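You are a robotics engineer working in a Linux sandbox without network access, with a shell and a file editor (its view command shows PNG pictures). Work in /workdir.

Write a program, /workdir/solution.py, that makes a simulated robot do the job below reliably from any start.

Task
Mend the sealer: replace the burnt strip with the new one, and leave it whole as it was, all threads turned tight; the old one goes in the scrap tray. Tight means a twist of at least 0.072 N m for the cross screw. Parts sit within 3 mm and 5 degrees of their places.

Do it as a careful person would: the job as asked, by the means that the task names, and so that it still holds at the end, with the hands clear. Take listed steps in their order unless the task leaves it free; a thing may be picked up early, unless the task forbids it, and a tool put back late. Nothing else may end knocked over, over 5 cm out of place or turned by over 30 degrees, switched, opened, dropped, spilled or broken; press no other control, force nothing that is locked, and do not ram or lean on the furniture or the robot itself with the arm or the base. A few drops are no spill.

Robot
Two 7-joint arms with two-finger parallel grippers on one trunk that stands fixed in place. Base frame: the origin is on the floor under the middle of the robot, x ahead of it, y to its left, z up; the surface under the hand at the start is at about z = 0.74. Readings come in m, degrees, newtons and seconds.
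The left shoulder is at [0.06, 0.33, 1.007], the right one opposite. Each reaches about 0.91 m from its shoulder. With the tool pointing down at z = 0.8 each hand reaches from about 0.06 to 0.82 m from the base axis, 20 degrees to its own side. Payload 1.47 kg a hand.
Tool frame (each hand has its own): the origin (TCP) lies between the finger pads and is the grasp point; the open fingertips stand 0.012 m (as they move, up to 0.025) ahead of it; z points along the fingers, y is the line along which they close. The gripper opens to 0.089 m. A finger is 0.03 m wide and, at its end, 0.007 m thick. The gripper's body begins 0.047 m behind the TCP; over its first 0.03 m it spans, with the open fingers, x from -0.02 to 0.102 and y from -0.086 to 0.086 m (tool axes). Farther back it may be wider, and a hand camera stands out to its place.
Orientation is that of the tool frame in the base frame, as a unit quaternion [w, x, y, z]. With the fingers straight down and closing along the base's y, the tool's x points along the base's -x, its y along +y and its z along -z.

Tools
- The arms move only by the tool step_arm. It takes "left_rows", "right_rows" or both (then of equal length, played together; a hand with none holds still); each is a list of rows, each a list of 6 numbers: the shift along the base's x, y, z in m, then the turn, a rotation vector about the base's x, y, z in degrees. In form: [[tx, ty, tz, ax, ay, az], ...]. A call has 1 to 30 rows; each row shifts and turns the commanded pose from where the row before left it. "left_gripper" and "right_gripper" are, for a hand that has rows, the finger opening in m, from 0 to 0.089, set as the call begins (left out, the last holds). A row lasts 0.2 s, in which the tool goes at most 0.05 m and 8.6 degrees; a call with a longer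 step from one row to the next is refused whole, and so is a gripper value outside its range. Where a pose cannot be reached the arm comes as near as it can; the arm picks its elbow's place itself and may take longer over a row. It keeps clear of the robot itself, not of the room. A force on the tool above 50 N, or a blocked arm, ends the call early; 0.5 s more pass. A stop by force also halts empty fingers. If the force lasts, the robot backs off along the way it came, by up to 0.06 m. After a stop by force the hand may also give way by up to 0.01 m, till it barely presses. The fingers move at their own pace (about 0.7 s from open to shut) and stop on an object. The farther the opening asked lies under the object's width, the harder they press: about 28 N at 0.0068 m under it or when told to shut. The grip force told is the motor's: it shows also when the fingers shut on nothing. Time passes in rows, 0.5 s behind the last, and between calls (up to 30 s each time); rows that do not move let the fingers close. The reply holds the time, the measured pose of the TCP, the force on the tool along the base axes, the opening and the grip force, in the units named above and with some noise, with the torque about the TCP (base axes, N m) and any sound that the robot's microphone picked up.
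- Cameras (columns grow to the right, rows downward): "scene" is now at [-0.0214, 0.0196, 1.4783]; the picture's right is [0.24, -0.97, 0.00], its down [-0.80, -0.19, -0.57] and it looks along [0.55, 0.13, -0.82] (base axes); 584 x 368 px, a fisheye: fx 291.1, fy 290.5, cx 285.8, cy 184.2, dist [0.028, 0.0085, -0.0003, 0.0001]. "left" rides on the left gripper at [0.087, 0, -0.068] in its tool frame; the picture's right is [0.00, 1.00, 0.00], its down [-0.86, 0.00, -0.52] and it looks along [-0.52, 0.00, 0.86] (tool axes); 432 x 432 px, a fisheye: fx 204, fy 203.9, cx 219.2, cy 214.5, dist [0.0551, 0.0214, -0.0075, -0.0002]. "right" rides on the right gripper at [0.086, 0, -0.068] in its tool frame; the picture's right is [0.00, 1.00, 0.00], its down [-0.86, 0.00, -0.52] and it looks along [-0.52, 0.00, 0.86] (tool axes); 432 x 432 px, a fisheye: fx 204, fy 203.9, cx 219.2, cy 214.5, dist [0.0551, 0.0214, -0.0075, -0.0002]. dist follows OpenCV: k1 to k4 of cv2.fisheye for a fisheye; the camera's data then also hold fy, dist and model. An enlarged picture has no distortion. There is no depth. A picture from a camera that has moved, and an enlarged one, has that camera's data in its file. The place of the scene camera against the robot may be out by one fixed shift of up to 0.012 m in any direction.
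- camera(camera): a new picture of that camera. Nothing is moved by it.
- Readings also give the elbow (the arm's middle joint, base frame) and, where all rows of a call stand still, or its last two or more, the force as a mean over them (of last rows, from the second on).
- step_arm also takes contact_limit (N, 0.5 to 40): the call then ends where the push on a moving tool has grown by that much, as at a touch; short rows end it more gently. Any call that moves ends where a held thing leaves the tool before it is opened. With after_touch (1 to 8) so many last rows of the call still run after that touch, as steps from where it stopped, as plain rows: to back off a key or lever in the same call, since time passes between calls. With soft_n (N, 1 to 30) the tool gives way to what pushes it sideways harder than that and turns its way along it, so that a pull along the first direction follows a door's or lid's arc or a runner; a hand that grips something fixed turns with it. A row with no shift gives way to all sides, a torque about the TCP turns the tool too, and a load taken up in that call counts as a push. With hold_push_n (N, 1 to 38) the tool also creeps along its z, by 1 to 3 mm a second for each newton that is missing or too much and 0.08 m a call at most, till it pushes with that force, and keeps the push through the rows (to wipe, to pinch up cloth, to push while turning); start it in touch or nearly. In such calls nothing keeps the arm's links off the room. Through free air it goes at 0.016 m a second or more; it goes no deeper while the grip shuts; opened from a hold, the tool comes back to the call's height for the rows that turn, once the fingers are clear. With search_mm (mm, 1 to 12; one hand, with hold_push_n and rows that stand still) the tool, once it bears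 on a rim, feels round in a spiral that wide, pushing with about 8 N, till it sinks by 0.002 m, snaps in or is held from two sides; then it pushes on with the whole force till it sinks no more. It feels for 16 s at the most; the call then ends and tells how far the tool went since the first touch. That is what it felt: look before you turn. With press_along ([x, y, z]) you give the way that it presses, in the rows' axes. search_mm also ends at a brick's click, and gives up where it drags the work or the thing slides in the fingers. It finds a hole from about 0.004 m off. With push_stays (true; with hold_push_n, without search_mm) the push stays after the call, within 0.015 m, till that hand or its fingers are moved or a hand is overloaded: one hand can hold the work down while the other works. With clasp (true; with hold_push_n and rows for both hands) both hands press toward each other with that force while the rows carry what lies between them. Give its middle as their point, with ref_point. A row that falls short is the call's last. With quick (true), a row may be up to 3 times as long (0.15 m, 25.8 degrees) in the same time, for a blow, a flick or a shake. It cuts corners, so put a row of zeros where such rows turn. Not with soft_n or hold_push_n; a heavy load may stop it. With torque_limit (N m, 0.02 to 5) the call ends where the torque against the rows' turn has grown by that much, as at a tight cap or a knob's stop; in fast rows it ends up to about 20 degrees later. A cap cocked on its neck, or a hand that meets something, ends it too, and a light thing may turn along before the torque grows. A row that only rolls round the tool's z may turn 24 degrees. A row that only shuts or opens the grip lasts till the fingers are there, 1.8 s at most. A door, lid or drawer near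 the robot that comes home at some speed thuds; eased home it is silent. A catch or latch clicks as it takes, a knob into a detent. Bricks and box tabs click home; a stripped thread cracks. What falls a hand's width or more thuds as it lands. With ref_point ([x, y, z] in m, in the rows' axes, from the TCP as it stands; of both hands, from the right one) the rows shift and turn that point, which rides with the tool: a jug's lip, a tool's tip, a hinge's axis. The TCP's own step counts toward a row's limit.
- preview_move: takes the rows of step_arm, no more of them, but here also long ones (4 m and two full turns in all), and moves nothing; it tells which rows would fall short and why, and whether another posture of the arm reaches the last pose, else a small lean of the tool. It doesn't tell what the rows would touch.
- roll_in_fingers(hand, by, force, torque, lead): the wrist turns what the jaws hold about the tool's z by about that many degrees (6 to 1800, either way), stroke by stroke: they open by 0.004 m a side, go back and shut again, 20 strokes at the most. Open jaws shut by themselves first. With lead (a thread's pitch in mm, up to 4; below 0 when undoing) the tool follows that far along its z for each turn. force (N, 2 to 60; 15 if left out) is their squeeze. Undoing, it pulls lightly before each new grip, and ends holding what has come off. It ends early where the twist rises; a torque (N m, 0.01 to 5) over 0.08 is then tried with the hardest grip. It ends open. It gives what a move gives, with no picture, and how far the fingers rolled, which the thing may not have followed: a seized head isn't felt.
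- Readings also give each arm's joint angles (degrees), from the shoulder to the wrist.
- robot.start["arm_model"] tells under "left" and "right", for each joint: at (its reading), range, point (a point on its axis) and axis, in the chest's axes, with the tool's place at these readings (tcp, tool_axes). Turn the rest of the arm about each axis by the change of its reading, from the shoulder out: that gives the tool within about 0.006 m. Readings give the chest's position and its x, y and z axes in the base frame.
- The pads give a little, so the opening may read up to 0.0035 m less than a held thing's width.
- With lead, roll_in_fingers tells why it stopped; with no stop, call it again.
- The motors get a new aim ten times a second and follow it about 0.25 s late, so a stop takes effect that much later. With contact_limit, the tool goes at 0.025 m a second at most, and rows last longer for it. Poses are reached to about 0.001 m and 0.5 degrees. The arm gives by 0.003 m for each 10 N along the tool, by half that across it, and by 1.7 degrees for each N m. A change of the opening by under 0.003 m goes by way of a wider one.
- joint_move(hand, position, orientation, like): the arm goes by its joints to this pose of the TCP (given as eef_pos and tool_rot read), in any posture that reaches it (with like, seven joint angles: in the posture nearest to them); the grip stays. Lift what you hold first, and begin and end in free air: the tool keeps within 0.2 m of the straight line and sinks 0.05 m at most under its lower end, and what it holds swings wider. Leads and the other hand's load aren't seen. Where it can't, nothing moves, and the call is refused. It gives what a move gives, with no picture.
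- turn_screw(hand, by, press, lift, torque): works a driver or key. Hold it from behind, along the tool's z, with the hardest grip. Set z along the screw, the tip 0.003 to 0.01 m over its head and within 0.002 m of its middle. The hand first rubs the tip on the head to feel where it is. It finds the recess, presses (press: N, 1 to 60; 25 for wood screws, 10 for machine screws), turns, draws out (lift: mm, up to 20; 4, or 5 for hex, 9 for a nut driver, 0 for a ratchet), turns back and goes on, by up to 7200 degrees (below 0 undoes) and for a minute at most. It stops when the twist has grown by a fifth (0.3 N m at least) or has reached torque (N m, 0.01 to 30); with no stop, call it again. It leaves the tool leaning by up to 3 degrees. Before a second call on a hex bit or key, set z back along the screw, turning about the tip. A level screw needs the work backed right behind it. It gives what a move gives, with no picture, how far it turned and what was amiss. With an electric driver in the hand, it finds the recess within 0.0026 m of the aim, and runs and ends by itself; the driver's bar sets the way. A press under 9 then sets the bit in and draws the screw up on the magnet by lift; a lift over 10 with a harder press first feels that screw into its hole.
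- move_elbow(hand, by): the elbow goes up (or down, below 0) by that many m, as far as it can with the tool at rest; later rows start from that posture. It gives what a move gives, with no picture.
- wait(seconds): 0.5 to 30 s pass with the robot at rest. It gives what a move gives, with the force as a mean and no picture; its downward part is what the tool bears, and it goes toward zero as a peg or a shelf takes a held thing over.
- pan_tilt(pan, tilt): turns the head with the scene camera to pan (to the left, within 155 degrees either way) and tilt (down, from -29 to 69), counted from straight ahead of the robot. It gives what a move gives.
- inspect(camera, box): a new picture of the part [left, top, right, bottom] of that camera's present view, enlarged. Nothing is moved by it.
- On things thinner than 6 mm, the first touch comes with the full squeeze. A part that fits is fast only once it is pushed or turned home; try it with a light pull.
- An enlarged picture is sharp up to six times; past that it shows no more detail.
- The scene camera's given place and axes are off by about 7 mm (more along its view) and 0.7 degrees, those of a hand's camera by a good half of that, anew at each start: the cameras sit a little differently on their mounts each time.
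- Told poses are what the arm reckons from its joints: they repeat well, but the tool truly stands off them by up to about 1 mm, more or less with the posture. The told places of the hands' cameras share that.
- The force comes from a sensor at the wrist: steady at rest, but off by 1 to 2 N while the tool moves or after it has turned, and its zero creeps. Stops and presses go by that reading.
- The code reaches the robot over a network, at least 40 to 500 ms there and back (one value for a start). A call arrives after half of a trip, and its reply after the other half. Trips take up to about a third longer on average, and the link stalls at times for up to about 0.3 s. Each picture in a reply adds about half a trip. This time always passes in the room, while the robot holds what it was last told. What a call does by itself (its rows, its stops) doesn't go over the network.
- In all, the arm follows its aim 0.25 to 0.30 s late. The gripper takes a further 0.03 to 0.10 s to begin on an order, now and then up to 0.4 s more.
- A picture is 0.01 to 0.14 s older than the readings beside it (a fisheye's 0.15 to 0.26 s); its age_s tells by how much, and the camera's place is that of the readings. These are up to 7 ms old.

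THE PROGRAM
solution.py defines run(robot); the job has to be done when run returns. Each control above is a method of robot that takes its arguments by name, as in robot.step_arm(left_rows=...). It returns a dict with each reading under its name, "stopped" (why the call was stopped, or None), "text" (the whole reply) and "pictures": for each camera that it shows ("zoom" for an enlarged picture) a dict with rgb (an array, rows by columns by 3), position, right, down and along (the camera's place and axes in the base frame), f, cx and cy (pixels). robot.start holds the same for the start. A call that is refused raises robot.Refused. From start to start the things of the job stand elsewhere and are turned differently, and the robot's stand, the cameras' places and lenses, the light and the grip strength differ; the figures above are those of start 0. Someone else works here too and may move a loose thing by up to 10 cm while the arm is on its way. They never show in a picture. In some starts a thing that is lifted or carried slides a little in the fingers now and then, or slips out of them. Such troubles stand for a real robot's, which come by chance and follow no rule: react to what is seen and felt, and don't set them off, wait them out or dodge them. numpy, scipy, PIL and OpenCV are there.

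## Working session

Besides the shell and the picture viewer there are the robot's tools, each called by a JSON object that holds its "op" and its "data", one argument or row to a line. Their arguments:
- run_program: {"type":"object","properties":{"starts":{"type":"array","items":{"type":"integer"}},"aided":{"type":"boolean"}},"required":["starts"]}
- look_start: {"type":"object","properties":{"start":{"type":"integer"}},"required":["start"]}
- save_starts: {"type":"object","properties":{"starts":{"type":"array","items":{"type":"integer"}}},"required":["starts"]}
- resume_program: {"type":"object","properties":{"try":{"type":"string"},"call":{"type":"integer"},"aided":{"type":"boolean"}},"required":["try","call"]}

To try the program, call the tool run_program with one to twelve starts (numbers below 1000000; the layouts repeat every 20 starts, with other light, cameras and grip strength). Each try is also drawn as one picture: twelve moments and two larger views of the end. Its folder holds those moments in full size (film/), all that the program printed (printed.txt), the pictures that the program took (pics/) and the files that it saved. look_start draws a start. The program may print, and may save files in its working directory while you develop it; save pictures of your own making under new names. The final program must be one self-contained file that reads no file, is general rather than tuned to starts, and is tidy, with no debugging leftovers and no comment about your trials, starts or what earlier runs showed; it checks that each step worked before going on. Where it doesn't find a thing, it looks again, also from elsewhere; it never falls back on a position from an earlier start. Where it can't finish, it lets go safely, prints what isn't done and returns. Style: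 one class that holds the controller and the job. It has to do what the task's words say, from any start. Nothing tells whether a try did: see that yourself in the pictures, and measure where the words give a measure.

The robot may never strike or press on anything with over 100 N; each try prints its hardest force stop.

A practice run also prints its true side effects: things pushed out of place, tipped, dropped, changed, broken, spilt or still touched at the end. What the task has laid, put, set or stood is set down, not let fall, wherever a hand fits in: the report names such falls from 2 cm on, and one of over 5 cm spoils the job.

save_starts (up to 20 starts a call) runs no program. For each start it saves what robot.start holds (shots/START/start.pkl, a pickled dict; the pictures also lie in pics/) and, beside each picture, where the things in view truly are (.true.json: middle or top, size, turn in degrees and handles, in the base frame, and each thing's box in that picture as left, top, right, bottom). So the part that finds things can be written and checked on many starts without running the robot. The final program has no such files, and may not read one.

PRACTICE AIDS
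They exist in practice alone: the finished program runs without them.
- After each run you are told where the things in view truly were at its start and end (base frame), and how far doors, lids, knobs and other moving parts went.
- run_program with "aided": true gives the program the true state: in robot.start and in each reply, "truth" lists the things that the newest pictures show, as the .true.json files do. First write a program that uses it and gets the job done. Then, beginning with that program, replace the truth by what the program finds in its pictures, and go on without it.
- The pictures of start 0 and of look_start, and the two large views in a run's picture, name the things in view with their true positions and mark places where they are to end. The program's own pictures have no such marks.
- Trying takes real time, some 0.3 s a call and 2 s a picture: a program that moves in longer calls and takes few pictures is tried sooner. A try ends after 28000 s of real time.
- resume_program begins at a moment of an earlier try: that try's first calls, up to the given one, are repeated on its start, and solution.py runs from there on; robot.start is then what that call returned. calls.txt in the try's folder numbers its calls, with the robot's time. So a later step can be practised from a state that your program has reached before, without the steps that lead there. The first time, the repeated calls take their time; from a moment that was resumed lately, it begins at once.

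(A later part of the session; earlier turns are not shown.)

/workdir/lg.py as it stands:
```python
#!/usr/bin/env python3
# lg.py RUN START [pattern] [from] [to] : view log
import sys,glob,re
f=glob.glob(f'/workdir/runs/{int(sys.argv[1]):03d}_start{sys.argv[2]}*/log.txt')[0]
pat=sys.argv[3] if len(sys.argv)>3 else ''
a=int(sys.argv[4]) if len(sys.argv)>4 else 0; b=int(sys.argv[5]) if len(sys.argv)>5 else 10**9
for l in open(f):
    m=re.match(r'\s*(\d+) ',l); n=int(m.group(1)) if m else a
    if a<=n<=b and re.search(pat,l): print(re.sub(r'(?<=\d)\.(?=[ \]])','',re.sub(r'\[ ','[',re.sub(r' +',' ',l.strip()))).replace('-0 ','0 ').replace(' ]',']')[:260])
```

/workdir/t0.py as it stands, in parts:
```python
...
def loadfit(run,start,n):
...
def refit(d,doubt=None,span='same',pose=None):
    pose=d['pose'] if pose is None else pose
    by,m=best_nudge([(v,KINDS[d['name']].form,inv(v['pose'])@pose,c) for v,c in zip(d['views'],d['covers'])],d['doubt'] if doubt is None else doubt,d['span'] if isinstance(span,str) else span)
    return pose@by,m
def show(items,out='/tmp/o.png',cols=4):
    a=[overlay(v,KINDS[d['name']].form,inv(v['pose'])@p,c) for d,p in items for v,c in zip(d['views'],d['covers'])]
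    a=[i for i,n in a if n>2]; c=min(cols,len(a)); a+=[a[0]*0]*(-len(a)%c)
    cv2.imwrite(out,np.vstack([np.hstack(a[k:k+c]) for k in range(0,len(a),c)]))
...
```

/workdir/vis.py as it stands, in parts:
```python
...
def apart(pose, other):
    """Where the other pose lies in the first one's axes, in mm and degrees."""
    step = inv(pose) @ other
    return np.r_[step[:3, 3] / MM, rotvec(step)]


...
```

View /workdir/start0/pics/000_scene.png

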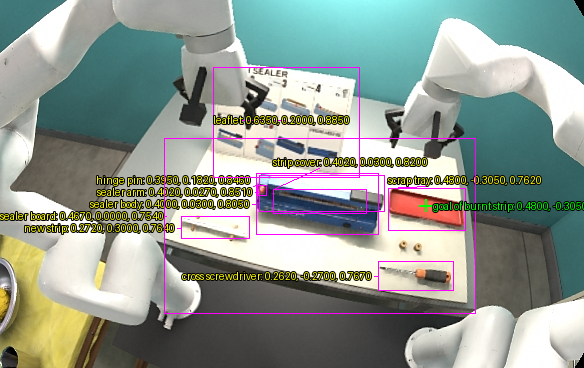

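```bash
cd /workdir && for s in 101 102 107 103; do echo "== $s"; ./lg.py 29 $s 'turn_ |HEIGHT|TROUBLE|driver H' 200 | sed -E 's/\[[-0-9 ,]+\] (stopped|turned|the|it)/ \1/; s/moved.*at/at/' | cut -c1-230 | head -42; done
```

```text
== 101
243 314 fit68 driver H 0.89 at [-28.83 -310.67 191.12 0.19 -0.22 179.23]
261 348 fit69 driver H 0.85 at [-76.86 250.53 253.15 -69.98 70.14 -69.15]
267 353 TROUBLE the right screw is not to be seen in its hole
272 359 fit72 driver H 0.85 at [-75.15 250.1 251.97 -70.12 69.63 -69.11]
278 364 HEIGHT right screw 0.7
281 427 turn_ l 0 [401.5 -36.3 1000.4] [0.7 0.8 -99.4] F [0.4, 0.3, -1.2] w 29.1  turned: -473.0
288 438 fit75 driver H 0.77 at [-74.91 250.36 251.16 -69.38 69.5 -69.26]
294 443 HEIGHT right screw 1.2
297 495 turn_ l 0 [401.2 -34.5 1002.6] [1.2 1.2 -98.5] F [0.3, -0.1, -0.8] w 29.1  turned: -473.0
304 505 fit78 driver H 0.82 at [-76.34 252.72 250.23 -69.04 69.48 -68.99]
310 510 HEIGHT right screw 3.2
313 574 turn_ l 0 [400.4 -35.3 1003.8] [2.8 1.6 -102.5] F [-0.2, 0.2, -0.5] w 29.1  turned: -746.0
320 586 fit81 driver H 0.82 at [-74.56 251.49 250.23 -68.16 70.35 -68.41]
326 592 HEIGHT right screw 5.2
329 652 turn_ l 0 [401.3 -37 1003.8] [2.8 2.4 -93.6] F [-0.2, -0.2, -1.3] w 29.1  turned: -383.0 | stopped: it comes no further out
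336 662 fit84 driver H 0.85 at [-75.39 252.04 249.95 -67.55 70.36 -67.5]
342 668 HEIGHT right screw 5.1
345 723 turn_ l 0 [400.2 -35.7 1004] [3.5 2.5 -98.5] F [-0.3, 0.2, -1.0] w 29.1  turned: -473.0 | stopped: it comes no further out
352 733 fit87 driver H 0.84 at [-75.59 251.64 250.25 -66.88 70.88 -66.93]
358 738 HEIGHT right screw 6.5
363 744 fit90 driver H 0.84 at [-75.33 251.31 249.56 -66.89 70.96 -66.89]
368 747 TROUBLE the left screw is not to be seen in its hole
373 751 fit93 driver H 0.84 at [-75.69 252.03 249.7 -66.73 71.2 -67.28]
378 754 TROUBLE the left screw is not to be seen in its hole
383 758 fit96 driver H 0.82 at [-75.42 251.2 249.52 -66.95 71.05 -66.7]
388 762 TROUBLE the left screw is not to be seen in its hole
== 102
205 263 TROUBLE the driver slipped out of the fingers
206 264 TROUBLE the right arm stopped (stopped in row 2 (right hand): the held thing left the tool; the commanded pose is now the measured one)
233 300 fit50 driver H 0.87 at [-30.99 -263.63 190.9 0.09 -0.58 179.62]
251 336 fit51 driver H 0.76 at [-77.47 253.17 254.53 -71.01 68.79 -70.27]
257 342 HEIGHT right screw 0.4
260 406 turn_ l 0 [453.8 -85.7 1000.2] [-0.5 1.6 -76.2] F [-0.1, 0.1, -0.7] w 29.5  turned: -634.0
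267 418 fit54 driver H 0.77 at [-77.01 255.38 253.71 -70.16 69.03 -70.6]
273 423 HEIGHT right screw 1.2
276 486 turn_ l 0 [450.4 -84.8 998] [1.2 2.4 -67.9] F [0.0, 0.0, -0.9] w 29.3  turned: -1018.0
283 497 fit57 driver H 0.72 at [-76.75 255.61 254.88 -68.67 69.71 -68.84]
289 502 HEIGHT right screw 4.0
292 563 turn_ l 0 [450.6 -84.2 998.9] [2.3 4.7 -60.9] F [0.2, -0.5, -0.5] w 29.3  turned: -1018.0
299 574 fit60 driver H 0.77 at [-77.44 256.11 257.73 -68.76 69.3 -69.4]
305 580 HEIGHT right screw 4.9
308 635 turn_ l 0 [445.7 -77.7 990.7] [3.6 5.4 -76.8] F [0.2, -0.8, -0.8] w 29.3  turned: -433.0 | stopped: it comes no further out
315 646 fit63 driver H 0.76 at [-77.1 252.85 258.65 -67.81 69.78 -68.41]
321 652 HEIGHT right screw 5.7
324 670 turn_ l 0 [446.5 -81.3 989.2] [-8.7 3.2 146.6] F [-0.2, 0.5, -0.1] w 31.6  turned: -3.0 | stopped: the grip bears no more twist
331 679 fit66 driver H 0.87 at [-75 248.06 265.55 -66.02 71.43 -65.92]
336 687 fit67 driver H 0.84 at [-75.07 248.32 265.16 -66.04 71.38 -65.95]
352 712 fit68 driver H 0.90 at [-29.7 -260.4 190.72 0.34 1.87 -179.72]
370 744 fit69 driver H 0.74 at [-75.71 249.93 254.96 -69.94 68.88 -70.13]
376 749 HEIGHT right screw 4.5
381 754 fit72 driver H 0.85 at [-76.25 248.73 256.48 -69.44 69.26 -68.84]
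386 759 HEIGHT left screw 0.0
389 831 turn_ l 0 [451.6 148.1 1003] [0.2 1 -64.8] F [0.2, 0.0, -1.1] w 30.8  turned: -826.0
396 841 fit75 driver H 0.75 at [-75.9 250.86 256.71 -69.4 69.56 -69.25]
401 846 HEIGHT left screw 1.8
404 903 turn_ l 0 [450.2 149.9 1000.5] [0.6 1 -60.4] F [0.1, 0.0, -1.1] w 29.5  turned: -481.0
411 914 fit78 driver H 0.75 at [-76.09 252.15 254.82 -69.22 69.55 -68.75]
416 917 HEIGHT left screw 3.1
419 973 turn_ l 0 [451.4 147.5 999.4] [1.3 1.7 -60.2] F [-0.1, -0.2, -0.8] w 29.3  turned: -361.0
426 983 fit81 driver H 0.80 at [-76.62 253.22 255.75 -69.01 69.28 -69.4]
431 987 HEIGHT left screw 4.3
434 1052 turn_ l 0 [456 154.7 985.2] [0.9 3 87] F [-0.3, 0.4, 1.0] w 29.3  turned: -107.0 | stopped: the bit has left its recess
441 1058 fit84 driver H 0.46 at [-77.84 251.74 255.42 -69.01 69.76 -68.54]
441 1058 TROUBLE the driver cannot be made out in the fingers
444 1058 fit85 driver H 0.42 at [-77.9 251.52 254.88 -68.39 70.1 -67.97]
444 1058 TROUBLE the driver cannot be made out in the fingers
447 1058 fit86 driver H 0.55 at [-77.36 253.8 251.2 -67.41 71.62 -66.06]
452 1064 TROUBLE the left screw is not to be seen in its hole
== 107
227 311 fit45 driver H 0.93 at [-31.87 -362.25 190.5 -0.37 0 179.32]
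245 347 fit46 driver H 0.91 at [-73.91 248.27 253.35 -69.37 69.91 -69]
251 355 HEIGHT right screw 0.3
254 421 turn_ l 0 [401.4 15.3 1001.8] [-0.6 0.5 -91.5] F [0.2, 0.0, -1.1] w 29.2  turned: -473.0
261 432 fit49 driver H 0.79 at [-74.66 248.66 250.75 -69.94 69.84 -69.6]
267 439 HEIGHT right screw 1.5
270 498 turn_ l 0 [401.9 13.1 1002.7] [-0.1 0.9 -91.7] F [-0.1, -0.1, -0.8] w 29.2  turned: -473.0
277 509 fit52 driver H 0.83 at [-75.21 251.94 249.45 -69.9 69.66 -69.87]
283 514 HEIGHT right screw 3.2
286 567 turn_ l 0 [401 14.1 1004.7] [0.1 0.6 -91.9] F [0.1, 0.0, -1.0] w 29.2  turned: -474.0
293 578 fit55 driver H 0.78 at [-75.05 251.02 249.7 -69.73 70.11 -69.73]
299 584 HEIGHT right screw 4.5
302 637 turn_ l 0 [402.4 15 1005.1] [0.3 0.6 -92.1] F [0.1, 0.1, -1.0] w 29.2  turned: -473.0
309 648 fit58 driver H 0.81 at [-74.83 250.64 249.13 -68.86 70.07 -69.38]
315 655 HEIGHT right screw 5.5
318 716 turn_ l 0 [401.9 14.4 1004.9] [0.6 1.4 -86.5] F [0.0, -0.2, -1.0] w 29.2  turned: -383.0 | stopped: it comes no further out
325 727 fit61 driver H 0.83 at [-74.27 251.75 249.57 -69.22 70.03 -69.13]
331 733 HEIGHT right screw 6.1
334 790 turn_ l 0 [401 14.1 1004.4] [1.2 1.8 -91.7] F [0.0, -0.1, -1.0] w 29.2  turned: -473.0 | stopped: it comes no further out
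341 801 fit64 driver H 0.82 at [-75.84 251.44 248.65 -68.77 70.23 -68.54]
347 808 HEIGHT right screw 6.0
352 814 fit67 driver H 0.83 at [-74.59 251.54 249.28 -68.77 70.23 -68.55]
357 818 HEIGHT left screw -0.1
360 890 turn_ l 0 [400.4 250.7 1001] [0.1 2.4 -51.1] F [-0.4, -0.1, -0.8] w 29.2  turned: -491.0
367 900 fit70 driver H 0.84 at [-75.38 251.9 248.91 -67.95 70.74 -67.85]
372 904 HEIGHT left screw 1.2
375 959 turn_ l 0 [398 249.6 1002.2] [1.4 3 -50.8] F [-0.3, -0.3, -1.0] w 29.2  turned: -493.0
382 969 fit73 driver H 0.86 at [-74.93 252.51 249.07 -66.88 71.37 -67.28]
387 974 HEIGHT left screw 2.6
390 1037 turn_ l 0 [399.5 250.8 1003.5] [0.8 3.6 -42.1] F [-0.3, -0.2, -0.7] w 29.2  turned: -451.0
397 1047 fit76 driver H 0.79 at [-74.42 251.72 249.98 -66.61 71.49 -66.22]
402 1055 fit77 driver H 0.85 at [-74.46 251.42 250.31 -66.59 71.59 -66.13]
418 1082 fit78 driver H 0.46 at [-29.97 -357.34 193.05 0.03 2.48 -179.72]
418 1082 TROUBLE the driver cannot be made out in the fingers
424 1088 fit79 driver H 0.86 at [-29.95 -356.94 192.76 0.04 1.28 -178.91]
442 1122 fit80 driver H 0.90 at [-75.22 251.12 252.65 -68.94 68.48 -69.77]
447 1127 HEIGHT left screw 3.9
450 1188 turn_ l 0 [399.2 248.6 1003.6] [0.6 0.2 -50.4] F [-0.1, -0.1, -0.8] w 29.2  turned: -493.0
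457 1198 fit83 driver H 0.81 at [-75.37 252.13 251.05 -69.7 68.93 -70.09]
462 1202 HEIGHT left screw 4.5
465 1257 turn_ l 0 [400.3 249.3 1003.5] [0.4 0.7 -50.3] F [-0.1, -0.1, -0.9] w 29.2  turned: -493.0 | stopped: it comes no further out
472 1267 fit86 driver H 0.81 at [-75.14 251.85 249.97 -69.34 69.15 -69.72]
== 103
210 285 fit48 driver H 0.81 at [-31.35 -212.17 190.49 0.34 0.58 -179.99]
228 322 fit49 driver H 0.90 at [-75.86 247.22 254.22 -69.53 69.84 -69.45]
234 327 HEIGHT right screw 0.4
237 392 turn_ l 0 [400.8 -135.6 1000.4] [-0.4 0.1 -71.2] F [1.1, 0.6, -0.9] w 29.3  turned: -473.0
244 403 fit52 driver H 0.79 at [-76.3 249.67 252.18 -69.87 69.53 -69.61]
250 409 HEIGHT right screw 1.9
253 470 turn_ l 0 [400.4 -135.9 1002.3] [-0.1 0.9 -71.3] F [0.3, 0.4, -1.6] w 29.3  turned: -1008.0
260 482 fit55 driver H 0.81 at [-75.87 249.33 252.03 -69.37 70.02 -68.96]
266 488 HEIGHT right screw 4.2
269 549 turn_ l 0 [401 -134.7 1002.8] [0.1 1.3 -70.4] F [0.9, 0.3, -1.2] w 29.3  turned: -1008.0
276 561 fit58 driver H 0.83 at [-75.67 251.05 251.71 -69.08 70.21 -68.7]
282 566 HEIGHT right screw 6.3
285 618 turn_ l 0 [399.8 -137.7 996.1] [-2.2 0.4 135.4] F [-1.5, -0.3, 1.2] w 32.8  turned: -307.0 | stopped: the grip bears no more twist
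292 627 fit61 driver H 0.57 at [-76.87 253.44 253.07 -69.42 69.1 -69.81]
298 633 HEIGHT right screw 5.8
301 652 turn_ l 0 [402.3 -137.2 994] [-2.6 0.5 174.7] F [-1.7, -0.3, 0.8] w 34.1  turned: -32.0 | stopped: the driver slides in the grip
308 662 fit64 driver H 0.91 at [-76.16 244.92 261.43 -66.93 70.85 -67.27]
314 669 HEIGHT right screw 5.6
317 702 turn_ l 0 [400.3 -139.4 986.2] [-1.1 1.5 55.4] F [1.0, 0.5, -1.0] w 33.5  turned: -239.0 | stopped: the driver slides in the grip
324 710 fit67 driver H 0.81 at [-76.97 250.33 269.56 -67.55 70.31 -68.1]
330 716 HEIGHT right screw 5.5
333 752 turn_ l 0 [401.8 -139.2 980] [0.1 2.5 42] F [1.6, 1.0, -0.7] w 31.6  turned: -156.0 | stopped: the grip bears no more twist
340 762 fit70 driver H 0.90 at [-75.36 251.2 273.88 -67.14 69.71 -68.52]
346 769 HEIGHT right screw 5.7
349 786 turn_ l 0 [403.2 -137.4 980.1] [-3.2 3.3 142.5] F [-1.7, -1.7, 1.8] w 33.1  turned: -3.0 | stopped: the grip bears no more twist
356 796 fit73 driver H 0.87 at [-75.91 249.88 274.32 -65.99 70.03 -67.75]
362 802 HEIGHT right screw 5.9
365 821 turn_ l 0 [401.5 -140 980.2] [-4.2 2.1 173.1] F [-2.1, -0.2, 2.3] w 33.5  turned: -3.0 | stopped: the grip bears no more twist
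372 830 fit76 driver H 0.90 at [-75.78 247.52 273.67 -65.37 69.6 -67.9]
378 836 HEIGHT right screw 5.5
381 857 turn_ l 0 [398.7 -138.2 980.2] [4.2 -1.6 -150.9] F [-1.6, -0.3, 2.0] w 33.1  turned: -32.0 | stopped: the grip bears no more twist
388 867 fit79 driver H 0.90 at [-76.21 244.55 273.48 -65.76 69.81 -67.6]
394 873 HEIGHT right screw 5.7
397 889 turn_ l 0 [399.1 -138.7 980.2] [-3.3 1.7 131] F [-0.9, -0.3, 1.6] w 34.1  turned: -3.0 | stopped: the grip bears no more twist
404 898 fit82 driver H 0.80 at [-75.33 246.74 272.12 -66.3 69.93 -67.79]
410 904 HEIGHT right screw 5.5
413 921 turn_ l 0 [399.7 -140.6 980] [-4.2 1.6 156.4] F [-2.0, -0.6, 2.0] w 33.1  turned: -3.0 | stopped: the grip bears no more twist
420 930 fit85 driver H 0.80 at [-76.69 241.69 274.83 -63.59 70.75 -66.41]
425 939 fit86 driver H 0.77 at [-76.52 242.72 273.71 -63.87 70.72 -66.58]
441 965 fit87 driver H 0.71 at [-28.46 -200.33 196.23 -0.89 -8.06 179.78]
459 998 fit88 driver H 0.78 at [-75.49 245.93 255.3 -67.43 68.73 -70.11]
465 1005 HEIGHT right screw 6.0
```

```bash
cd /workdir && ./lg.py 29 107 '' 493 540 | cut -c1-200
```

```text
493 1344 step_ l 1 [400.9 241 1050.7] [0.3 -0.4 89.8] F [-0.4, -0.5, -0.8] w 32.4
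494 1346 step_ l 9 [342.4 478.9 1050.4] [0.1 -0.1 89.8] F [0.1, 0.0, -0.7] w 32.4
495 1348 step_ l 3 [342.8 479.1 990.9] [-0.1 0 90] F [0.0, -0.2, -0.8] w 32.4
496 1352 step_ r 18 [404.2 6.6 1050] [-0.3 0 -90.3] F [0.9, -0.4, -0.1] w 58.3 [93, 1, -49, 103, 1, 77, -46]
497 1354 step_ r 8 [403.1 6.2 897.4] [0.1 0 -90.2] F [0.8, -0.1, 0.4] w 58.3
498 1356 step_ r 1 [403.1 6.2 897.1] [0.3 0.1 -90] F [1.0, -0.5, 0.0] w 20.3
499 1356 fit92 right screw 0.94 moved [-1.11 0.61 0.18 0 0 0.02] at [-1.06 -117.45 9.17 0 0 0.02]
500 1359 step_ r 12 [401.9 6.4 851.7] [0.3 0.1 -90.2] F [-0.3, 0.1, -0.1] w 20.3 [90, 15, -47, 124, 16, 46, -57]
501 1359 fit93 right screw 0.94 moved [-0.22 -0.09 0.26 0 0 0.03] at [-1.27 -117.54 9.43 0 0 0.06]
502 1360 step_ r 3 [401.5 6.5 848.9] [0.1 0 -90] F [0.3, -0.2, -0.2] w 20.3
503 1360 fit94 right screw 0.94 moved [0.06 0.36 0.26 0 0 0.01] at [-1.21 -117.18 9.68 0 0 0.07]
504 1362 step_ r 1 [401.5 6.7 849.1] [0.3 0.1 -90] F [0.1, 0.0, -0.1] w 20.3
505 1363 step_ r 1 [402.1 6.8 850.2] [0.3 0 -89.6] F [-0.2, -0.2, 2.9] w 0.0
506 1364 step_ r 1 [401.1 7.1 848.3] [-0.1 -0.4 -89.6] F [0.3, 0.2, -0.2] w 20.0
507 1366 step_ r 5 [402 7.4 867.4] [0 -0.4 -89.5] F [-0.2, -0.1, 0.1] w 20.0
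508 1367 step_ r 2 [401.6 6.6 897.8] [0 -0.4 -89.6] F [-0.4, -0.5, 0.0] w 20.0
509 1368 step_ r 1 [401.6 6.6 897.5] [-0.1 -0.4 -89.6] F [-0.2, -0.5, -0.1] w 20.0
510 1368 fit95 right screw 0.92 moved [0.06 0.05 0.06 0 0 -0.01] at [-1.15 -117.13 9.75 0 0 0.06]
511 1371 step_ r 12 [401.6 6.5 852] [0.3 0.1 -90] F [0.3, 0.3, 0.3] w 20.0 [90, 16, -47, 124, 16, 46, -57]
512 1371 fit96 right screw 0.93 moved [-0.11 -0.58 0.19 0 0 -0.02] at [-1.25 -117.71 9.93 0 0 0.03]
513 1372 step_ r 3 [401.6 6.5 848.6] [0.1 0 -90] F [-0.1, -0.2, -0.1] w 20.0
514 1372 fit97 right screw 0.98 moved [0.12 0.45 0.1 0 0 0.09] at [-1.14 -117.26 10.04 0 0 0.12]
515 1374 step_ r 1 [401.7 6.6 848.9] [0.3 0.1 -90] F [-0.1, -0.3, -0.1] w 20.0
516 1375 step_ r 1 [402.3 6.4 849] [-0.1 0.4 -90.2] F [1.6, -0.7, 0.0] w 8.5
517 1376 step_ r 5 [401.7 6.3 849] [-0.3 0.3 -90] F [0.5, 0.8, 0.3] w 8.5 stopped in row 3 (right hand): TOUCH;
517 1376 TROUBLE the right hand is held down
518 1377 step_ r 5 [401.6 6.2 849.1] [-0.1 0.1 -90.2] F [-0.2, 0.0, -0.6] w 8.5 stopped in row 3 (right hand): TOUCH;
518 1377 TROUBLE the right hand is held down
519 1379 step_ r 5 [401.4 6.5 867.1] [-0.1 0.1 -90.2] F [0.3, -0.2, 0.3] w 8.5
520 1380 step_ r 1 [401.5 6.5 886.7] [-0.1 0.1 -90] F [0.4, 0.0, 0.2] w 8.5
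521 1382 step_ r 6 [340.3 -137.6 886.8] [-0.1 0.1 -90] F [0.2, 0.5, 0.5] w 8.5
522 1383 step_ r 3 [341 -136.8 844.1] [-0.1 0.1 -90.2] F [0.2, -0.4, 0.3] w 8.5
524 1383 fit98 right screw H 0.95 moved [0.14 -0.6 -1.03 -0.31 -0.02 0] at [-62.6 -261.26 4.18 -0.46 -0.03 0.29]
524 1383 fit99 right holder 0.98 moved [1.1 1.23 0.87 0 0 0.18] at [-61.22 -259.54 -44.83 0 0 0.18]
525 1384 step_ r 1 [342.2 -134.8 846.2] [0.3 0.5 -90.1] F [-0.1, -0.3, 0.2] w 8.5
526 1387 step_ r 9 [341.4 -135.4 811.4] [0.3 0.5 -90] F [0.3, 0.2, 0.1] w 8.5
528 1387 fit100 right screw H 0.92 moved [-0.11 -0.43 -0.38 0.17 0.1 0] at [-62.18 -260.05 -28.83 0.21 0.05 0.3]
528 1387 fit101 right holder 1.00 moved [-0.12 0.23 0.72 0 0 -0.09] at [-61.34 -259.31 -44.12 0 0 0.09]
529 1388 step_ r 1 [341.5 -134.2 811.7] [0.3 0.5 -90] F [0.5, 0.1, 0.1] w 8.5
531 1388 fit102 right screw H 0.93 moved [0.06 0.06 0.13 0.1 0 0] at [-62.06 -258.61 -28.78 0.31 0.08 0.29]
531 1388 fit103 right holder 0.85 moved [-0.07 0.65 0.37 0 0 -0.09] at [-61.4 -258.66 -43.74 0 0 0]
532 1390 step_ r 1 [341.6 -134.4 812.5] [0.3 0.5 -90.1] F [0.3, 0.2, -0.1] w 8.5
533 1392 step_ r 15 [341.9 -134.6 805.9] [0.3 0.5 -90.1] F [0.5, -0.9, 0.9] w 8.5 [87, -10, -55, 154, -15, 32, -45] stopped in row 8 (right hand): TOUCH;
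534 1393 step_ r 3 [341.5 -133.5 812.5] [-0.5 0.5 -90.1] F [-0.1, 0.0, 0.0] w 8.5
534 1393 TROUBLE the right screw stopped 9.4 mm short of its place
534 1393 END real 2088
```

```bash
cd /workdir && ./lg.py 29 107 '' 0 165 | grep -v 'fit.*tray\|fit.*holder' | cut -c1-170 | head -150
```

```text
0 0 STEP 0 find the sealer and the tools real 0
1 1 pan_t r 0 [463 -0.7 1050.2] [0 0 0] F [-0.1, -0.3, 0.0] w 88.7 [27, 8, 14, 94, -2, 78, -139]
3 5 step_ l 13 [329.5 500.2 1116.9] [0.1 0 90] F [0.7, 0.3, -0.5] w 88.7 [44, -52, -42, 117, -33, 104, -84]
4 6 step_ l 4 [329.8 500 1050.1] [0.1 0.1 90] F [0.7, 0.1, -0.4] w 88.7
5 11 step_ r 18 [328.8 -499.1 1050.4] [0 -0.1 -90.2] F [0.0, -0.2, 0.2] w 88.7 [-9, -34, -17, 132, -10, 80, -112]
6 13 joint r 0 [330.2 -499.3 1049.9] [0 0.1 -90] F [-0.2, -0.1, 0.3] w 88.7 [56, -69, -47, 127, -46, 107, -72]
10 13 fit1 sealer 0.58 moved [26.94 -0.91 -5.77 0.22 -0.59 -1.15] at [393.96 126.76 808.23 0.23 -0.59 0.27]
10 13 fit2 sealer 0.23 moved [-26.2 25.2 -5.33 -1.12 0.54 -0.62] at [393.82 102.46 808.67 0.82 1.76 -179.19]
11 13 fit3 sealer 0.31 moved [-29.25 -2.14 -2.94 -0.51 0.96 0.3] at [392.25 125.14 811.06 1.5 0.8 -179.69]
11 13 fit4 sealer 0.65 moved [29.74 3.59 -3.96 -0.58 -0.67 -0.24] at [392.74 126.59 810.04 -0.58 -0.67 -0.24]
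12 20 step_ l 6 [302.8 326.7 1049.4] [0.3 -0.1 90] F [0.6, 0.4, -0.5] w 88.7
13 22 step_ l 6 [303 326.9 942] [-0.1 -0.1 89.5] F [0.5, 0.4, -0.5] w 88.7
14 23 step_ l 1 [303.2 327 941.9] [-0.1 -0.1 89.5] F [0.6, 0.5, -0.6] w 88.7
16 24 step_ l 1 [303.2 327 941.9] [-0.1 -0.1 89.5] F [0.6, 0.4, -0.7] w 50.0
18 28 step_ l 10 [392.2 66.6 942] [0 -0.1 89.5] F [0.8, 0.3, -0.3] w 50.0 [69, -8, -30, 129, -5, 58, -48]
21 28 fit5 body 0.28 moved [8.53 -0.31 0.7 0 0 0.17] at [401.27 126.24 814.7 0 0 -0.07]
21 28 cal 0.53 [-3 -0.32 -9.56 -0.04 -0.31 -0.26] [402.38 126.47 815.09 0 0 0.21]
22 32 step_ l 9 [400.9 327.5 942.4] [-0.3 0 90.3] F [0.6, 0.3, -0.4] w 50.0
24 32 cal 0.63 [-2.76 -0.47 -9.54 -0.11 -0.41 -0.25] [402.7 128.74 813.68 0 0 0.23]
25 36 step_ l 13 [402.6 269.1 942.8] [-0.1 0 0.2] F [0.4, 0.3, -0.1] w 50.0 [74, -42, -55, 141, -36, 70, -139]
26 37 step_ l 1 [402.7 268.6 942.1] [-0.1 0 0.3] F [0.2, 0.1, -0.1] w 50.0
29 37 cal 0.75 [-2.54 -0.81 -9.38 -0.29 -0.51 -0.27] [402.29 129.47 813.76 0 0 -0.05]
30 44 step_ l 26 [381.9 268.8 941.5] [0.2 0.2 -179.9] F [0.9, 0.4, -0.7] w 50.0 [36, -29, -23, 146, -12, 61, 22]
33 44 cal 0.77 [-2.55 -0.74 -9.39 -0.26 -0.5 -0.25] [402.33 129.23 813.61 0 0 -0.08]
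33 44 CAL left [-2.55 -0.74 -9.39 -0.26 -0.5 -0.25] [402.33 129.23 813.61 0 0 -0.08]
34 48 step_ l 4 [381.2 268.7 1049.9] [-0.4 -0.2 179.9] F [0.9, 0.5, -0.6] w 50.0
35 51 step_ l 13 [329.4 500.3 1050.2] [-0.4 0.1 90] F [0.7, 0.1, -0.6] w 50.0 [46, -60, -47, 128, -40, 99, -80]
38 51 CAL scene [0.99 -7.42 -6.41 0.18 -0.04 0.18]
46 51 fit7 driver 0.89 moved [-1.23 2.46 -0.01 0 0 -3.01] at [-141.33 -350.6 -46.97 -3.8 -0.18 -0.61]
50 51 fit8 new strip 0.61 moved [1 1.96 0.4 0 0 -0.07] at [-127.5 273.54 -61.6 0 0 179.93]
50 51 fit9 new strip 0.62 moved [4.3 5.08 0.64 0 0 -0.07] at [-130.8 270.42 -53.36 0 0 179.93]
51 51 fit10 new strip 0.30 moved [-12.35 3.94 0.05 0 0 -0.15] at [32.85 -368.94 -61.95 0 0 179.85]
51 51 fit11 new strip 0.26 moved [-7.53 -2.81 -0.04 0 0 -0.17] at [28.03 -362.19 -54.04 0 0 179.83]
52 51 fit12 new strip 0.14 moved [1.25 0.14 -0.03 0 0 0.33] at [19.25 -317.14 -62.03 0 0 -179.67]
52 51 fit13 new strip 0.17 moved [-7.68 -2.38 0 0 0 -0.14] at [28.18 -314.62 -54 0 0 179.86]
53 51 fit14 new strip 0.23 moved [0.69 0.36 0.15 0 0 -0.11] at [-127.19 315.64 -61.85 0 0 179.89]
53 51 fit15 new strip 0.20 moved [3.87 7.57 0.11 0 0 -0.1] at [-130.37 308.43 -53.89 0 0 179.9]
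54 51 fit16 new strip 0.34 moved [-14.31 -7.37 -0.03 0 0 -0.14] at [33.31 -323.13 -62.03 0 0 179.86]
54 51 fit17 new strip 0.18 moved [-9.32 -7.79 0.02 0 0 -0.14] at [28.32 -322.71 -53.98 0 0 179.86]
55 51 fit18 new strip 0.45 moved [-15.11 -1.71 -0.07 0 0 -0.05] at [142.11 59.71 -62.07 0 0 179.95]
55 51 fit19 new strip 0.34 moved [-9.24 -0.56 0.04 0 0 -0.09] at [136.24 58.56 -53.96 0 0 179.91]
63 51 STEP 1 pull the hinge pin real 220
64 103 step_ l 13 [364.8 281.8 1050.3] [0.2 0 0] F [0.3, 0.2, 0.0] w 50.0 [85, -60, -45, 130, -38, 99, -129]
65 105 step_ l 7 [365 281.6 929.6] [0.2 0 0.1] F [-0.1, 0.1, 0.0] w 50.0
66 106 step_ l 1 [365 281.7 929.7] [0.2 0 0.1] F [-0.1, 0.0, -0.1] w 34.0
67 106 fit22 pin 0.96 moved [-0.87 -0.23 0.09 0 0 0.14] at [-20.73 152.87 32.09 0 0 -89.86]
68 109 step_ l 12 [364.8 282.6 884] [0.2 0 0.1] F [0.4, -0.2, 0.2] w 34.0 [81, -64, -65, 151, -56, 79, -125]
69 109 fit23 pin 0.84 moved [-0.3 -0.32 0.42 0 0 0.06] at [-21.05 153.17 32.51 0 0 -89.8]
70 110 step_ l 1 [364.9 282.6 884.2] [0.2 0 0.1] F [0.5, -0.1, 0.1] w 34.0
71 114 step_ l 13 [364.4 283.2 864.8] [0.3 0 0.1] F [-0.2, 0.1, -0.1] w 34.0 [82, -64, -68, 152, -59, 76, -124]
72 114 fit24 pin 0.91 moved [0.11 -0.22 0.46 0 0 0.03] at [-21.27 153.06 32.97 0 0 -89.77]
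73 115 step_ l 1 [364.4 283.2 864.9] [-0.2 0 0.1] F [-0.1, 0.0, 0.0] w 34.0
74 116 step_ l 1 [364.2 282.8 864.9] [-0.2 0 0.1] F [-0.1, -0.1, -0.1] w 18.0
75 120 step_ l 17 [314.3 281.1 863.5] [-0.2 0 0.1] F [0.2, 0.1, 0.2] w 18.0 [73, -69, -62, 161, -57, 79, -123]
76 121 step_ l 2 [314.4 281 894.1] [-0.2 0 0.1] F [0.0, 0.0, -0.1] w 18.0
77 123 step_ l 5 [365.9 404.4 892.5] [-0.2 0 0.1] F [0.0, -0.1, -0.1] w 18.0
78 125 step_ l 4 [365.1 404.2 823.3] [-0.2 0 0.1] F [-0.1, 0.2, 0.2] w 18.0
79 125 fit25 pin H 0.95 moved [-0.06 0.88 -0.75 0.11 0 -0.31] at [-19.25 274.51 -9.76 0.04 -0.16 -90.11]
80 126 step_ l 1 [365.8 403.8 824.3] [-0.2 0 0.1] F [0.1, 0.1, -0.1] w 18.0
81 128 step_ l 9 [365 404.2 789.5] [-0.2 0 0.1] F [-0.1, 0.3, -0.3] w 18.0
82 128 fit26 pin H 0.97 moved [-0.07 -0.1 0.08 0 0 -0.09] at [-19.37 274.93 -43.31 0.04 -0.13 -90.18]
83 129 step_ l 1 [365 404 789.5] [-0.2 0 0.1] F [-0.2, 0.2, -0.1] w 18.0
84 133 step_ l 12 [365.8 403.9 780.4] [-0.2 0 0.1] F [-0.7, -0.2, 1.0] w 18.0 [67, -74, -87, 153, -80, 77, -140] stopped in row 12 (left hand): TOUCH;
85 134 step_ l 1 [365.6 404.1 780.3] [-0.2 0 0.1] F [-0.1, 0.1, 0.1] w 21.6
86 135 step_ l 1 [365.6 404.1 780.3] [-0.2 0 0.1] F [0.0, 0.1, 0.2] w 27.5
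87 138 step_ l 8 [365 403.5 810.8] [-0.2 0 0.1] F [0.2, -0.1, -0.1] w 27.5
88 139 step_ l 1 [364.8 403.7 835.8] [-0.2 -0.1 0.1] F [0.2, -0.1, -0.1] w 27.5
89 139 fit27 pin 0.88 moved [0.95 0.18 0.15 0 0 0.24] at [-18.9 273.78 -52.06 0.09 -0.09 -89.94]
89 139 STEP 2 lift off the arm real 261
90 140 step_ l 4 [364.8 403.7 932] [-0.2 -0.1 0] F [0.1, 0.0, -0.1] w 27.5
91 144 step_ l 13 [402.9 109.2 932.2] [-0.3 0.1 90.3] F [0.9, 0.8, -0.5] w 27.5 [96, -20, -60, 133, -20, 59, -41]
92 145 step_ l 1 [402.7 108.9 932.2] [-0.3 0 90.1] F [0.8, 0.2, -0.6] w 41.6
96 145 fit28 arm 0.60 moved [0.04 -0.56 0.44 0 0 0] at [0.04 -0.56 0.44 0 0 0]
97 150 step_ l 12 [403 109.2 886.8] [-0.3 0 90.1] F [0.1, -0.1, 0.0] w 41.6 [101, -14, -66, 137, -17, 50, -44]
100 150 fit29 arm 0.55 moved [-0.1 -0.18 -0.12 0 0 -0.11] at [-0.06 -0.73 0.32 0 0 -0.1]
101 152 step_ l 1 [402.4 108.3 885.8] [0.1 0.1 89.8] F [-0.1, 0.0, -0.2] w 41.6
102 156 step_ l 16 [402.8 109 864] [0.1 0.1 89.8] F [0.0, 0.1, 0.1] w 41.6 [104, -9, -71, 138, -12, 45, -49]
104 156 fit30 arm 0.97 moved [-0.09 0 0.32 0 0 -0.02] at [-0.15 -0.73 0.63 0 0 -0.13]
105 158 step_ l 1 [402.8 108.9 864.1] [0.1 0.1 89.8] F [0.1, 0.0, 0.0] w 41.6
106 159 step_ l 1 [402 108.8 863.4] [0.1 0.1 89.8] F [0.1, 0.2, 0.0] w 25.9
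107 161 step_ l 8 [402.9 108.5 894.6] [0.1 0.1 89.8] F [0.4, 0.5, -3.3] w 25.9
108 162 step_ l 1 [402.5 109.3 904.6] [0.1 0.1 89.8] F [0.0, 0.2, -2.9] w 25.9
109 164 step_ l 4 [297.1 109.7 903.8] [0 0 89.8] F [-0.2, 0.3, -3.0] w 25.9
110 165 step_ l 4 [297.7 109.4 829.8] [0.1 0.1 89.8] F [-0.3, 0.1, -2.9] w 25.9
112 165 fit31 arm H 0.94 moved [0.02 0.9 -0.62 -0.5 0.01 -0.02] at [-104.42 -0.35 -33.56 -0.44 -0.05 -0.15]
113 166 step_ l 1 [297.6 108.2 830.2] [0.5 -0.4 89.8] F [0.1, 0.0, -2.9] w 25.9
114 169 step_ l 9 [297.2 108.2 794.7] [0.5 -0.4 89.8] F [-0.1, 0.1, -3.0] w 25.9
116 169 fit32 arm H 0.98 moved [0.03 0.01 0.13 0.07 0 -0.02] at [-104.99 -1.14 -68.2 0.18 -0.05 -0.16]
117 170 step_ l 1 [297.3 108.2 794.8] [0.5 -0.3 89.8] F [-0.1, 0.0, -3.0] w 25.9
118 173 step_ l 12 [297.1 108.4 785.9] [0.5 -0.3 89.8] F [-0.1, 0.2, -3.1] w 25.9 [101, -10, -61, 158, -19, 29, -34] stopped in row 10 (left hand): TOUCH;
119 174 step_ l 1 [297.4 108 786] [0.5 -0.3 89.8] F [0.0, 0.2, -0.1] w 29.5
120 175 step_ l 1 [297.3 108.1 785.9] [0.5 -0.3 89.8] F [-0.1, 0.1, 0.1] w 35.6
121 178 step_ l 8 [297.1 108.2 816.4] [0.5 -0.3 89.8] F [0.1, 0.0, 0.1] w 35.6
122 178 step_ l 1 [297.5 108.2 841.1] [0.4 -0.4 89.8] F [0.3, -0.3, -0.2] w 35.6
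126 178 fit33 arm 0.84 moved [0.08 -0.46 0.13 0 0 0.11] at [-105.18 -0.42 -77.05 0.05 0.01 -0.06]
126 178 STEP 3 lay the new strip ready real 311
127 181 step_ l 1 [297.6 108.2 843] [0.5 -0.3 89.8] F [0.0, -0.2, -0.3] w 35.6
128 184 step_ l 10 [272.1 400.3 843.7] [-0.3 0.3 90.3] F [0.2, -0.4, -0.1] w 35.6 [33, -69, -59, 169, -55, 75, -66]
129 186 step_ l 1 [272.3 400.1 843.8] [-0.1 0.1 90.3] F [0.1, 0.0, -0.2] w 31.7
132 186 fit34 new strip 0.90 moved [0.1 -0.78 0.04 0 0 0.07] at [-130.7 269.64 -53.32 0 0 0.01]
133 190 step_ l 12 [272.6 399.1 797.7] [0 0.1 90.3] F [-0.2, 0.0, 0.2] w 31.7 [35, -62, -70, 172, -66, 66, -63]
136 190 fit35 new strip 0.89 moved [0.11 -0.05 0.3 0 0 0.01] at [-130.6 269.59 -53.02 0 0 0.02]
137 191 step_ l 1 [272.7 398.9 797.8] [-0.1 0.1 90.3] F [0.1, 0.0, 0.1] w 31.7
138 194 step_ l 8 [272.2 399.1 787.9] [0 0.1 89.8] F [0.0, 0.0, -0.1] w 31.7
141 194 fit36 new strip 0.93 moved [0 -0.12 0.12 0 0 -0.06] at [-130.6 269.48 -52.91 0 0 -0.05]
142 195 step_ l 1 [272.3 399.2 788] [-0.1 0.1 89.8] F [-0.2, 0.0, 0.1] w 31.7
143 197 step_ l 1 [272.3 398.7 788.1] [0.1 -0.1 89.8] F [0.2, -0.3, 0.3] w 16.0
144 198 step_ l 5 [272.2 398.5 805.9] [0.1 -0.1 89.8] F [-0.2, 0.0, -0.5] w 16.0
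145 199 step_ l 1 [272 398.2 824.7] [0.1 -0.1 89.8] F [0.0, 0.1, -0.6] w 16.0
146 202 step_ l 10 [247 129.6 824.2] [0.1 -0.1 89.8] F [-0.4, 0.2, -0.1] w 16.0 [88, -32, -48, 165, -35, 44, -18]
149 202 fit37 new strip H 0.87 moved [-0.04 1.19 -0.48 0.17 -0.06 -0.05] at [-155.09 0.43 -17.13 0.17 -0.08 -0.05]
150 204 step_ l 1 [247.5 128.6 824.4] [0.1 -0.1 89.8] F [-0.1, 0.2, -0.3] w 16.0
151 206 step_ l 9 [247.9 128.5 789] [0.1 -0.1 89.8] F [0.0, -0.1, -0.7] w 16.0
154 206 fit38 new strip H 0.92 moved [0.02 0.06 0.47 -0.3 -0.02 0.01] at [-154.37 -0.72 -52.08 -0.14 -0.11 -0.03]
155 208 step_ l 1 [247.9 128.7 789] [0.1 -0.1 89.8] F [0.0, 0.0, -0.6] w 16.0
156 210 step_ l 12 [247.7 128.7 780.2] [0.3 -0.3 89.8] F [0.2, -0.2, 0.0] w 16.0 [93, -19, -54, 166, -33, 30, -20] stopped in row 9 (left hand): TOUCH;
157 212 step_ l 1 [247.7 128.6 780.2] [0.1 -0.1 89.8] F [-0.1, -0.1, 0.1] w 20.0
158 213 step_ l 1 [247.7 128.6 780.2] [0.1 -0.1 89.8] F [-0.1, -0.1, 0.1] w 25.9
159 215 step_ l 8 [247.6 128.1 810.9] [0.1 -0.1 89.8] F [0.2, 0.1, -0.1] w 25.9
160 216 step_ l 1 [248 128.3 835.8] [0 -0.1 89.8] F [-0.2, 0.1, -0.2] w 25.9
163 216 fit39 new strip 0.91 moved [-0.11 -0.98 -0.06 0 0 0.05] at [-154.77 -0.21 -60.88 0.02 -0.08 -0.04]
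163 216 STEP 4 undo the right screw real 358
164 220 step_ l 8 [247.3 128.4 1050.3] [0 -0.1 89.8] F [0.3, 0.1, -0.2] w 25.9
165 223 step_ l 13 [329.5 499.9 1049.7] [0.1 0 89.8] F [0.2, 0.0, 0.1] w 25.9 [68, -81, -44, 125, -52, 119, -63]
```

```bash
cd /workdir && for f in $(grep -l 'slipped out' runs/02[0-9]_*/log.txt); do echo "== $f"; grep -v ' fit' $f | grep -B4 'slipped out' | sed -E 's/ +/ /g; s/\[[-0-9, ]+\] stopped/ stopped/' | cut -c1-150; done | head -120; nproc
```

```text
== runs/029_start100/log.txt
 138 204 step_ l 8 [273.4 299.5 788.3] [ 0.1 0.3 89.8] F [0.4, 0.5, 0.3] w 31.6 
 142 206 step_ l 1 [273.5 299.5 788.4] [ 0. 0.3 89.8] F [0.4, 0.3, 0.0] w 31.6 
 143 208 step_ l 1 [273.5 299.5 788.4] [-0.4 -0.1 89.8] F [0.4, 0.6, -0.2] w 16.0 
 144 209 step_ l 5 [273. 299.5 805.7] [-0.4 -0.1 89.8] F [0.0, -0.3, 0.0] w 0.0 
 144 209 TROUBLE the new strip slipped out of the fingers
--
 236 327 step_ r 1 [ 261.3 -291.1 781.5] [ -2.9 -3.3 -90. ] F [-0.2, 0.1, 0.0] w 46.0 
 237 329 step_ r 1 [ 261.5 -291.1 781.7] [ -2.9 -3.3 -90. ] F [0.5, -0.1, 0.5] w 30.4 
 238 331 step_ r 6 [ 261.1 -291.6 801.1] [ -2.9 -3.3 -90. ] F [-0.2, 0.0, -1.1] w 29.6 
 239 333 step_ r 8 [ 260.7 -291.7 1020.7] [ -2.8 -3.2 -90. ] F [0.2, 0.0, -0.4] w 0.0 
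 239 333 TROUBLE the driver slipped out of the fingers
== runs/029_start102/log.txt
 202 257 step_ r 1 [ 311.5 -290.1 779.5] [ -2.9 -3.4 -90. ] F [0.0, -0.2, 0.2] w 46.1 
 203 258 step_ r 1 [ 311. -289.9 779.6] [ -2.9 -2.7 -90. ] F [-0.6, 0.4, -0.1] w 30.0 
 204 260 step_ r 6 [ 310.9 -290.2 800. ] [ -2.9 -2.7 -90. ] F [0.2, 0.0, -1.2] w 30.0 
 205 263 step_ r 8 [ 311.3 -290.3 1020.1] [ -2.9 -2.8 -90. ] F [0.1, 0.1, -0.3] w 9.9 heard: thud
 205 263 TROUBLE the driver slipped out of the fingers
== runs/029_start110/log.txt
 332 776 step_ l 3 [ 400. -87.3 1023. ] [ 0.1 -0.1 89.6] F [0.5, -0.2, -0.9] w 34.0 
 333 778 step_ l 8 [ 399.9 -87. 1009.2] [-0.3 0.3 89.6] F [0.0, -0.6, -1.0] w 34.0 
 334 803 turn_ l 0 [ 404.2 -85.4 1000.8] [ 0.1 -0.3 -118.2] F [0.3, -0.3, -0.2] w 0.0 [56, 12, -7, 96, 2, 71, 111] turned: -129.0 | stopped: the bit h
 334 803 turn {'stopped': 'the bit has slid off the head', 'time_s': 802.6, 'turned': -129.0}
 334 803 TROUBLE the driver slipped out of the fingers
== runs/029_start113/log.txt
 143 183 step_ l 1 [321.5 348.4 786.7] [ 0. 0.1 90. ] F [0.0, 0.1, 0.3] w 31.5 
 144 184 step_ l 1 [321.5 348.5 786.7] [ 0. 0.1 90. ] F [-0.1, 0.1, 0.2] w 16.1 
 145 186 step_ l 5 [321.7 348.6 804.8] [ 0. 0.1 90. ] F [0.1, -0.2, -0.1] w 11.3 
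 146 187 step_ l 1 [321.7 349.2 820. ] [ 0. 0.1 90.1] F [-0.2, 0.0, 0.1] w 0.0 stopped in row 1 (left hand): the held thing left the tool; the command
 146 187 TROUBLE the new strip slipped out of the fingers
--
 786 1781 step_ r 2 [ 420.7 -259.8 1049.7] [-0.1 0.3 89.8] F [-0.2, 0.2, -0.1] w 58.0 
 787 1787 step_ r 26 [ 329.5 -499.3 1049.8] [ -0. -0.1 -89.6] F [-0.4, 0.3, 0.3] w 58.0 [61, -75, -46, 127, -49, 112, -68] 
 788 1788 step_ l 2 [ 450.8 -3.9 1089.7] [-45. -0.1 0.1] F [-0.1, -0.2, -0.8] w 34.0 
 789 1793 step_ l 15 [ 377. 328.6 1088.3] [ 0. -0.1 89.8] F [0.1, -0.3, 0.0] w 0.0 [82, -60, -44, 122, -39, 105, -46] heard: thud | stopped in row 15 
 789 1793 TROUBLE the driver slipped out of the fingers
2
```

```bash
cd /workdir && cat > /tmp/a.py <<'EOF'
exec(open('/workdir/t0.py').read())
B=None
for n in (99,101,103):
    d=loadfit(29,107,n); B=d['things']['body']
    p0=d['pose'].copy(); p0[2,3]=B[2,3]-.046
    for dz in (0.7,5):
        p,m=refit(d,doubt=np.array([4,4,dz,0,0,0]),pose=p0); print(n,d['name'],dz,round(m,2),apart(B,p)[:3])
for n in (92,93,94,97):
    d=loadfit(29,107,n); B=d['things']['body']
    p0=d['pose'].copy(); p0[2,3]=B[2,3]+.008
    for dz in (0,0.7,5):
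        p,m=refit(d,doubt=np.array([4,4,dz,0,0,0]),pose=p0); print(n,d['name'],dz,round(m,2),apart(B,p)[:3])
for n in (98,100,102):
    d=loadfit(29,107,n); T=d['tool']['right']
    p,m=refit(d,doubt=np.array([.3,5,5,2,.4,0])); print(n,d['name'],round(m,2),apart(T,p)[:3])
EOF
python3 /tmp/a.py; ./lg.py 29 101 'fit.*(body|screw)' 262 390 | cut -c1-150 | head -24
```

```text
99 right holder 0.7 0.92 [ -61.21 -259.63  -44.95]
99 right holder 5 0.9 [ -61.25 -259.11  -43.9 ]
101 right holder 0.7 0.87 [ -61.33 -259.61  -44.56]
101 right holder 5 0.89 [ -61.35 -259.02  -43.63]
103 right holder 0.7 0.82 [ -61.38 -259.15  -44.5 ]
103 right holder 5 0.86 [ -61.41 -258.57  -43.58]
92 right screw 0 0.91 [  -1.01 -118.14    8.  ]
92 right screw 0.7 0.91 [  -1.02 -118.01    8.23]
92 right screw 5 0.76 [  -0.89 -118.72    6.88]
93 right screw 0 0.9 [  -1.17 -118.82    8.  ]
93 right screw 0.7 0.95 [  -1.2  -118.52    8.35]
93 right screw 5 0.87 [  -1.32 -116.75   10.31]
94 right screw 0 0.9 [  -1.26 -118.73    8.  ]
94 right screw 0.7 0.89 [  -1.24 -118.45    8.32]
94 right screw 5 0.97 [  -1.21 -116.56   10.34]
97 right screw 0 0.88 [  -1.14 -119.18    8.  ]
97 right screw 0.7 0.91 [  -1.13 -118.88    8.33]
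97 right screw 5 0.98 [  -1.14 -117.06   10.25]
98 right screw 0.91 [ 4.64  0.17 27.24]
100 right screw 0.92 [ 4.53  0.05 27.26]
102 right screw 0.93 [ 4.76  0.1  26.93]
267 353 fit70 body 0.48 moved [-0.23 -1.58 -0.19 0 0 -0.02] at [401.57 78.84 813.67 0 0 0.02]
267 353 fit71 right screw 0.00 moved [-0.43 0.65 -4.43 0 0 0] at [-0.43 -117.35 -1.43 0 0 0]
278 364 fit73 body 0.66 moved [-0.32 -1.63 -0.27 0 0 -0.07] at [401.48 78.79 813.58 0 0 -0.02]
278 364 fit74 right screw 0.72 moved [0.05 -0.01 0.7 0 0 0] at [0.05 -118.01 3.7 0 0 0]
294 443 fit76 body 0.65 moved [0.12 0.38 -0.09 0 0 -0.03] at [401.61 79.17 813.49 0 0 -0.06]
294 443 fit77 right screw 0.74 moved [-0.02 0 0.53 0 0 0] at [-0.02 -118 4.23 0 0 0]
310 510 fit79 body 0.54 moved [0.41 -0.12 -0.02 0 0 -0.01] at [402.01 79.05 813.46 0 0 -0.07]
310 510 fit80 right screw 0.73 moved [-0.07 -0.05 1.97 0 0 0] at [-0.07 -118.05 6.2 0 0 0]
326 592 fit82 body 0.63 moved [0.11 -0.03 -0.19 0 0 -0.01] at [402.12 79.02 813.27 0 0 -0.08]
326 592 fit83 right screw 0.81 moved [-0.11 -0.03 2.03 0 0 0] at [-0.11 -118.03 8.22 0 0 0]
342 668 fit85 body 0.47 moved [-0.04 -0.14 -0.05 0 0 0.01] at [402.08 78.88 813.22 0 0 -0.07]
342 668 fit86 right screw 0.77 moved [-0.43 -0.05 -0.16 0 0 0] at [-0.43 -118.05 8.07 0 0 0]
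358 738 fit88 body 0.60 moved [-0.1 0 -0.17 0 0 -0.01] at [402.02 79.02 813.1 0 0 -0.09]
358 738 fit89 right screw 0.72 moved [-0.25 -0.01 1.4 0 0 0] at [-0.25 -118.01 9.47 0 0 0]
368 747 fit91 body 0.32 moved [-0.5 -0.19 -0.04 0 0 0.15] at [401.53 78.83 813.06 0 0 0.06]
368 747 fit92 left screw 0.00 moved [0 0.02 -0.44 0 0 0] at [0 118.02 2.56 0 0 0]
378 754 fit94 body 0.38 moved [-0.35 -0.06 -0.21 0 0 0.14] at [401.67 78.96 812.89 0 0 0.05]
378 754 fit95 left screw 0.00 moved [-0.01 0 4.8 0 0 0] at [-0.01 118 7.8 0 0 0]
388 762 fit97 body 0.34 moved [-0.06 0.07 -0.37 0 0 0.16] at [401.97 79.09 812.73 0 0 0.07]
388 762 fit98 left screw 0.00 moved [0 0.01 -2.8 0 0 0] at [0 118.01 0.2 0 0 0]
```

```bash
cd /workdir && cat > /tmp/a.py <<'EOF'
exec(open('/workdir/t0.py').read())
items=[]
for s,n in ((101,70),(101,91),(101,94),(102,87)):
    d=loadfit(29,s,n)
    if d['name']!='body': print(s,n,d['name']); continue
    p,m=refit(d,doubt=np.array([1.5,1.5,.5,0,0,.15]),span=(4,4,0,0,0,0)); print(s,n,round(d['mark'],2),round(m,2),apart(d['pose'],p),len(d['views']))
    p,m=refit(d,doubt=np.array([4,4,4,.5,.5,.5]),span=(4,4,0,0,0,0)); print('   ',round(m,2),apart(d['pose'],p))
    if n in (91,): items.append((d,p))
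show(items,cols=4)
EOF
python3 /tmp/a.py
```

```text
101 70 0.48 0.56 [-0.24 -1.64 -0.17  0.    0.   -0.02] 4
    0.58 [ 0.52 -1.22 -3.27 -0.24 -0.09 -0.3 ]
101 91 0.32 0.25 [-0.31 -0.08 -0.39  0.    0.    0.19] 3
    0.23 [-0.12  0.77 -1.94 -0.06 -0.1   0.23]
101 94 0.38 0.28 [-0.21 -0.02 -0.34  0.    0.    0.18] 3
    0.23 [ 0.05  1.18 -2.56  0.01 -0.24  0.3 ]
102 87 0.73 0.72 [-0.14  0.22  0.19  0.    0.    0.  ] 3
    0.71 [-0.17  0.12  0.02  0.23 -0.15 -0.04]
```

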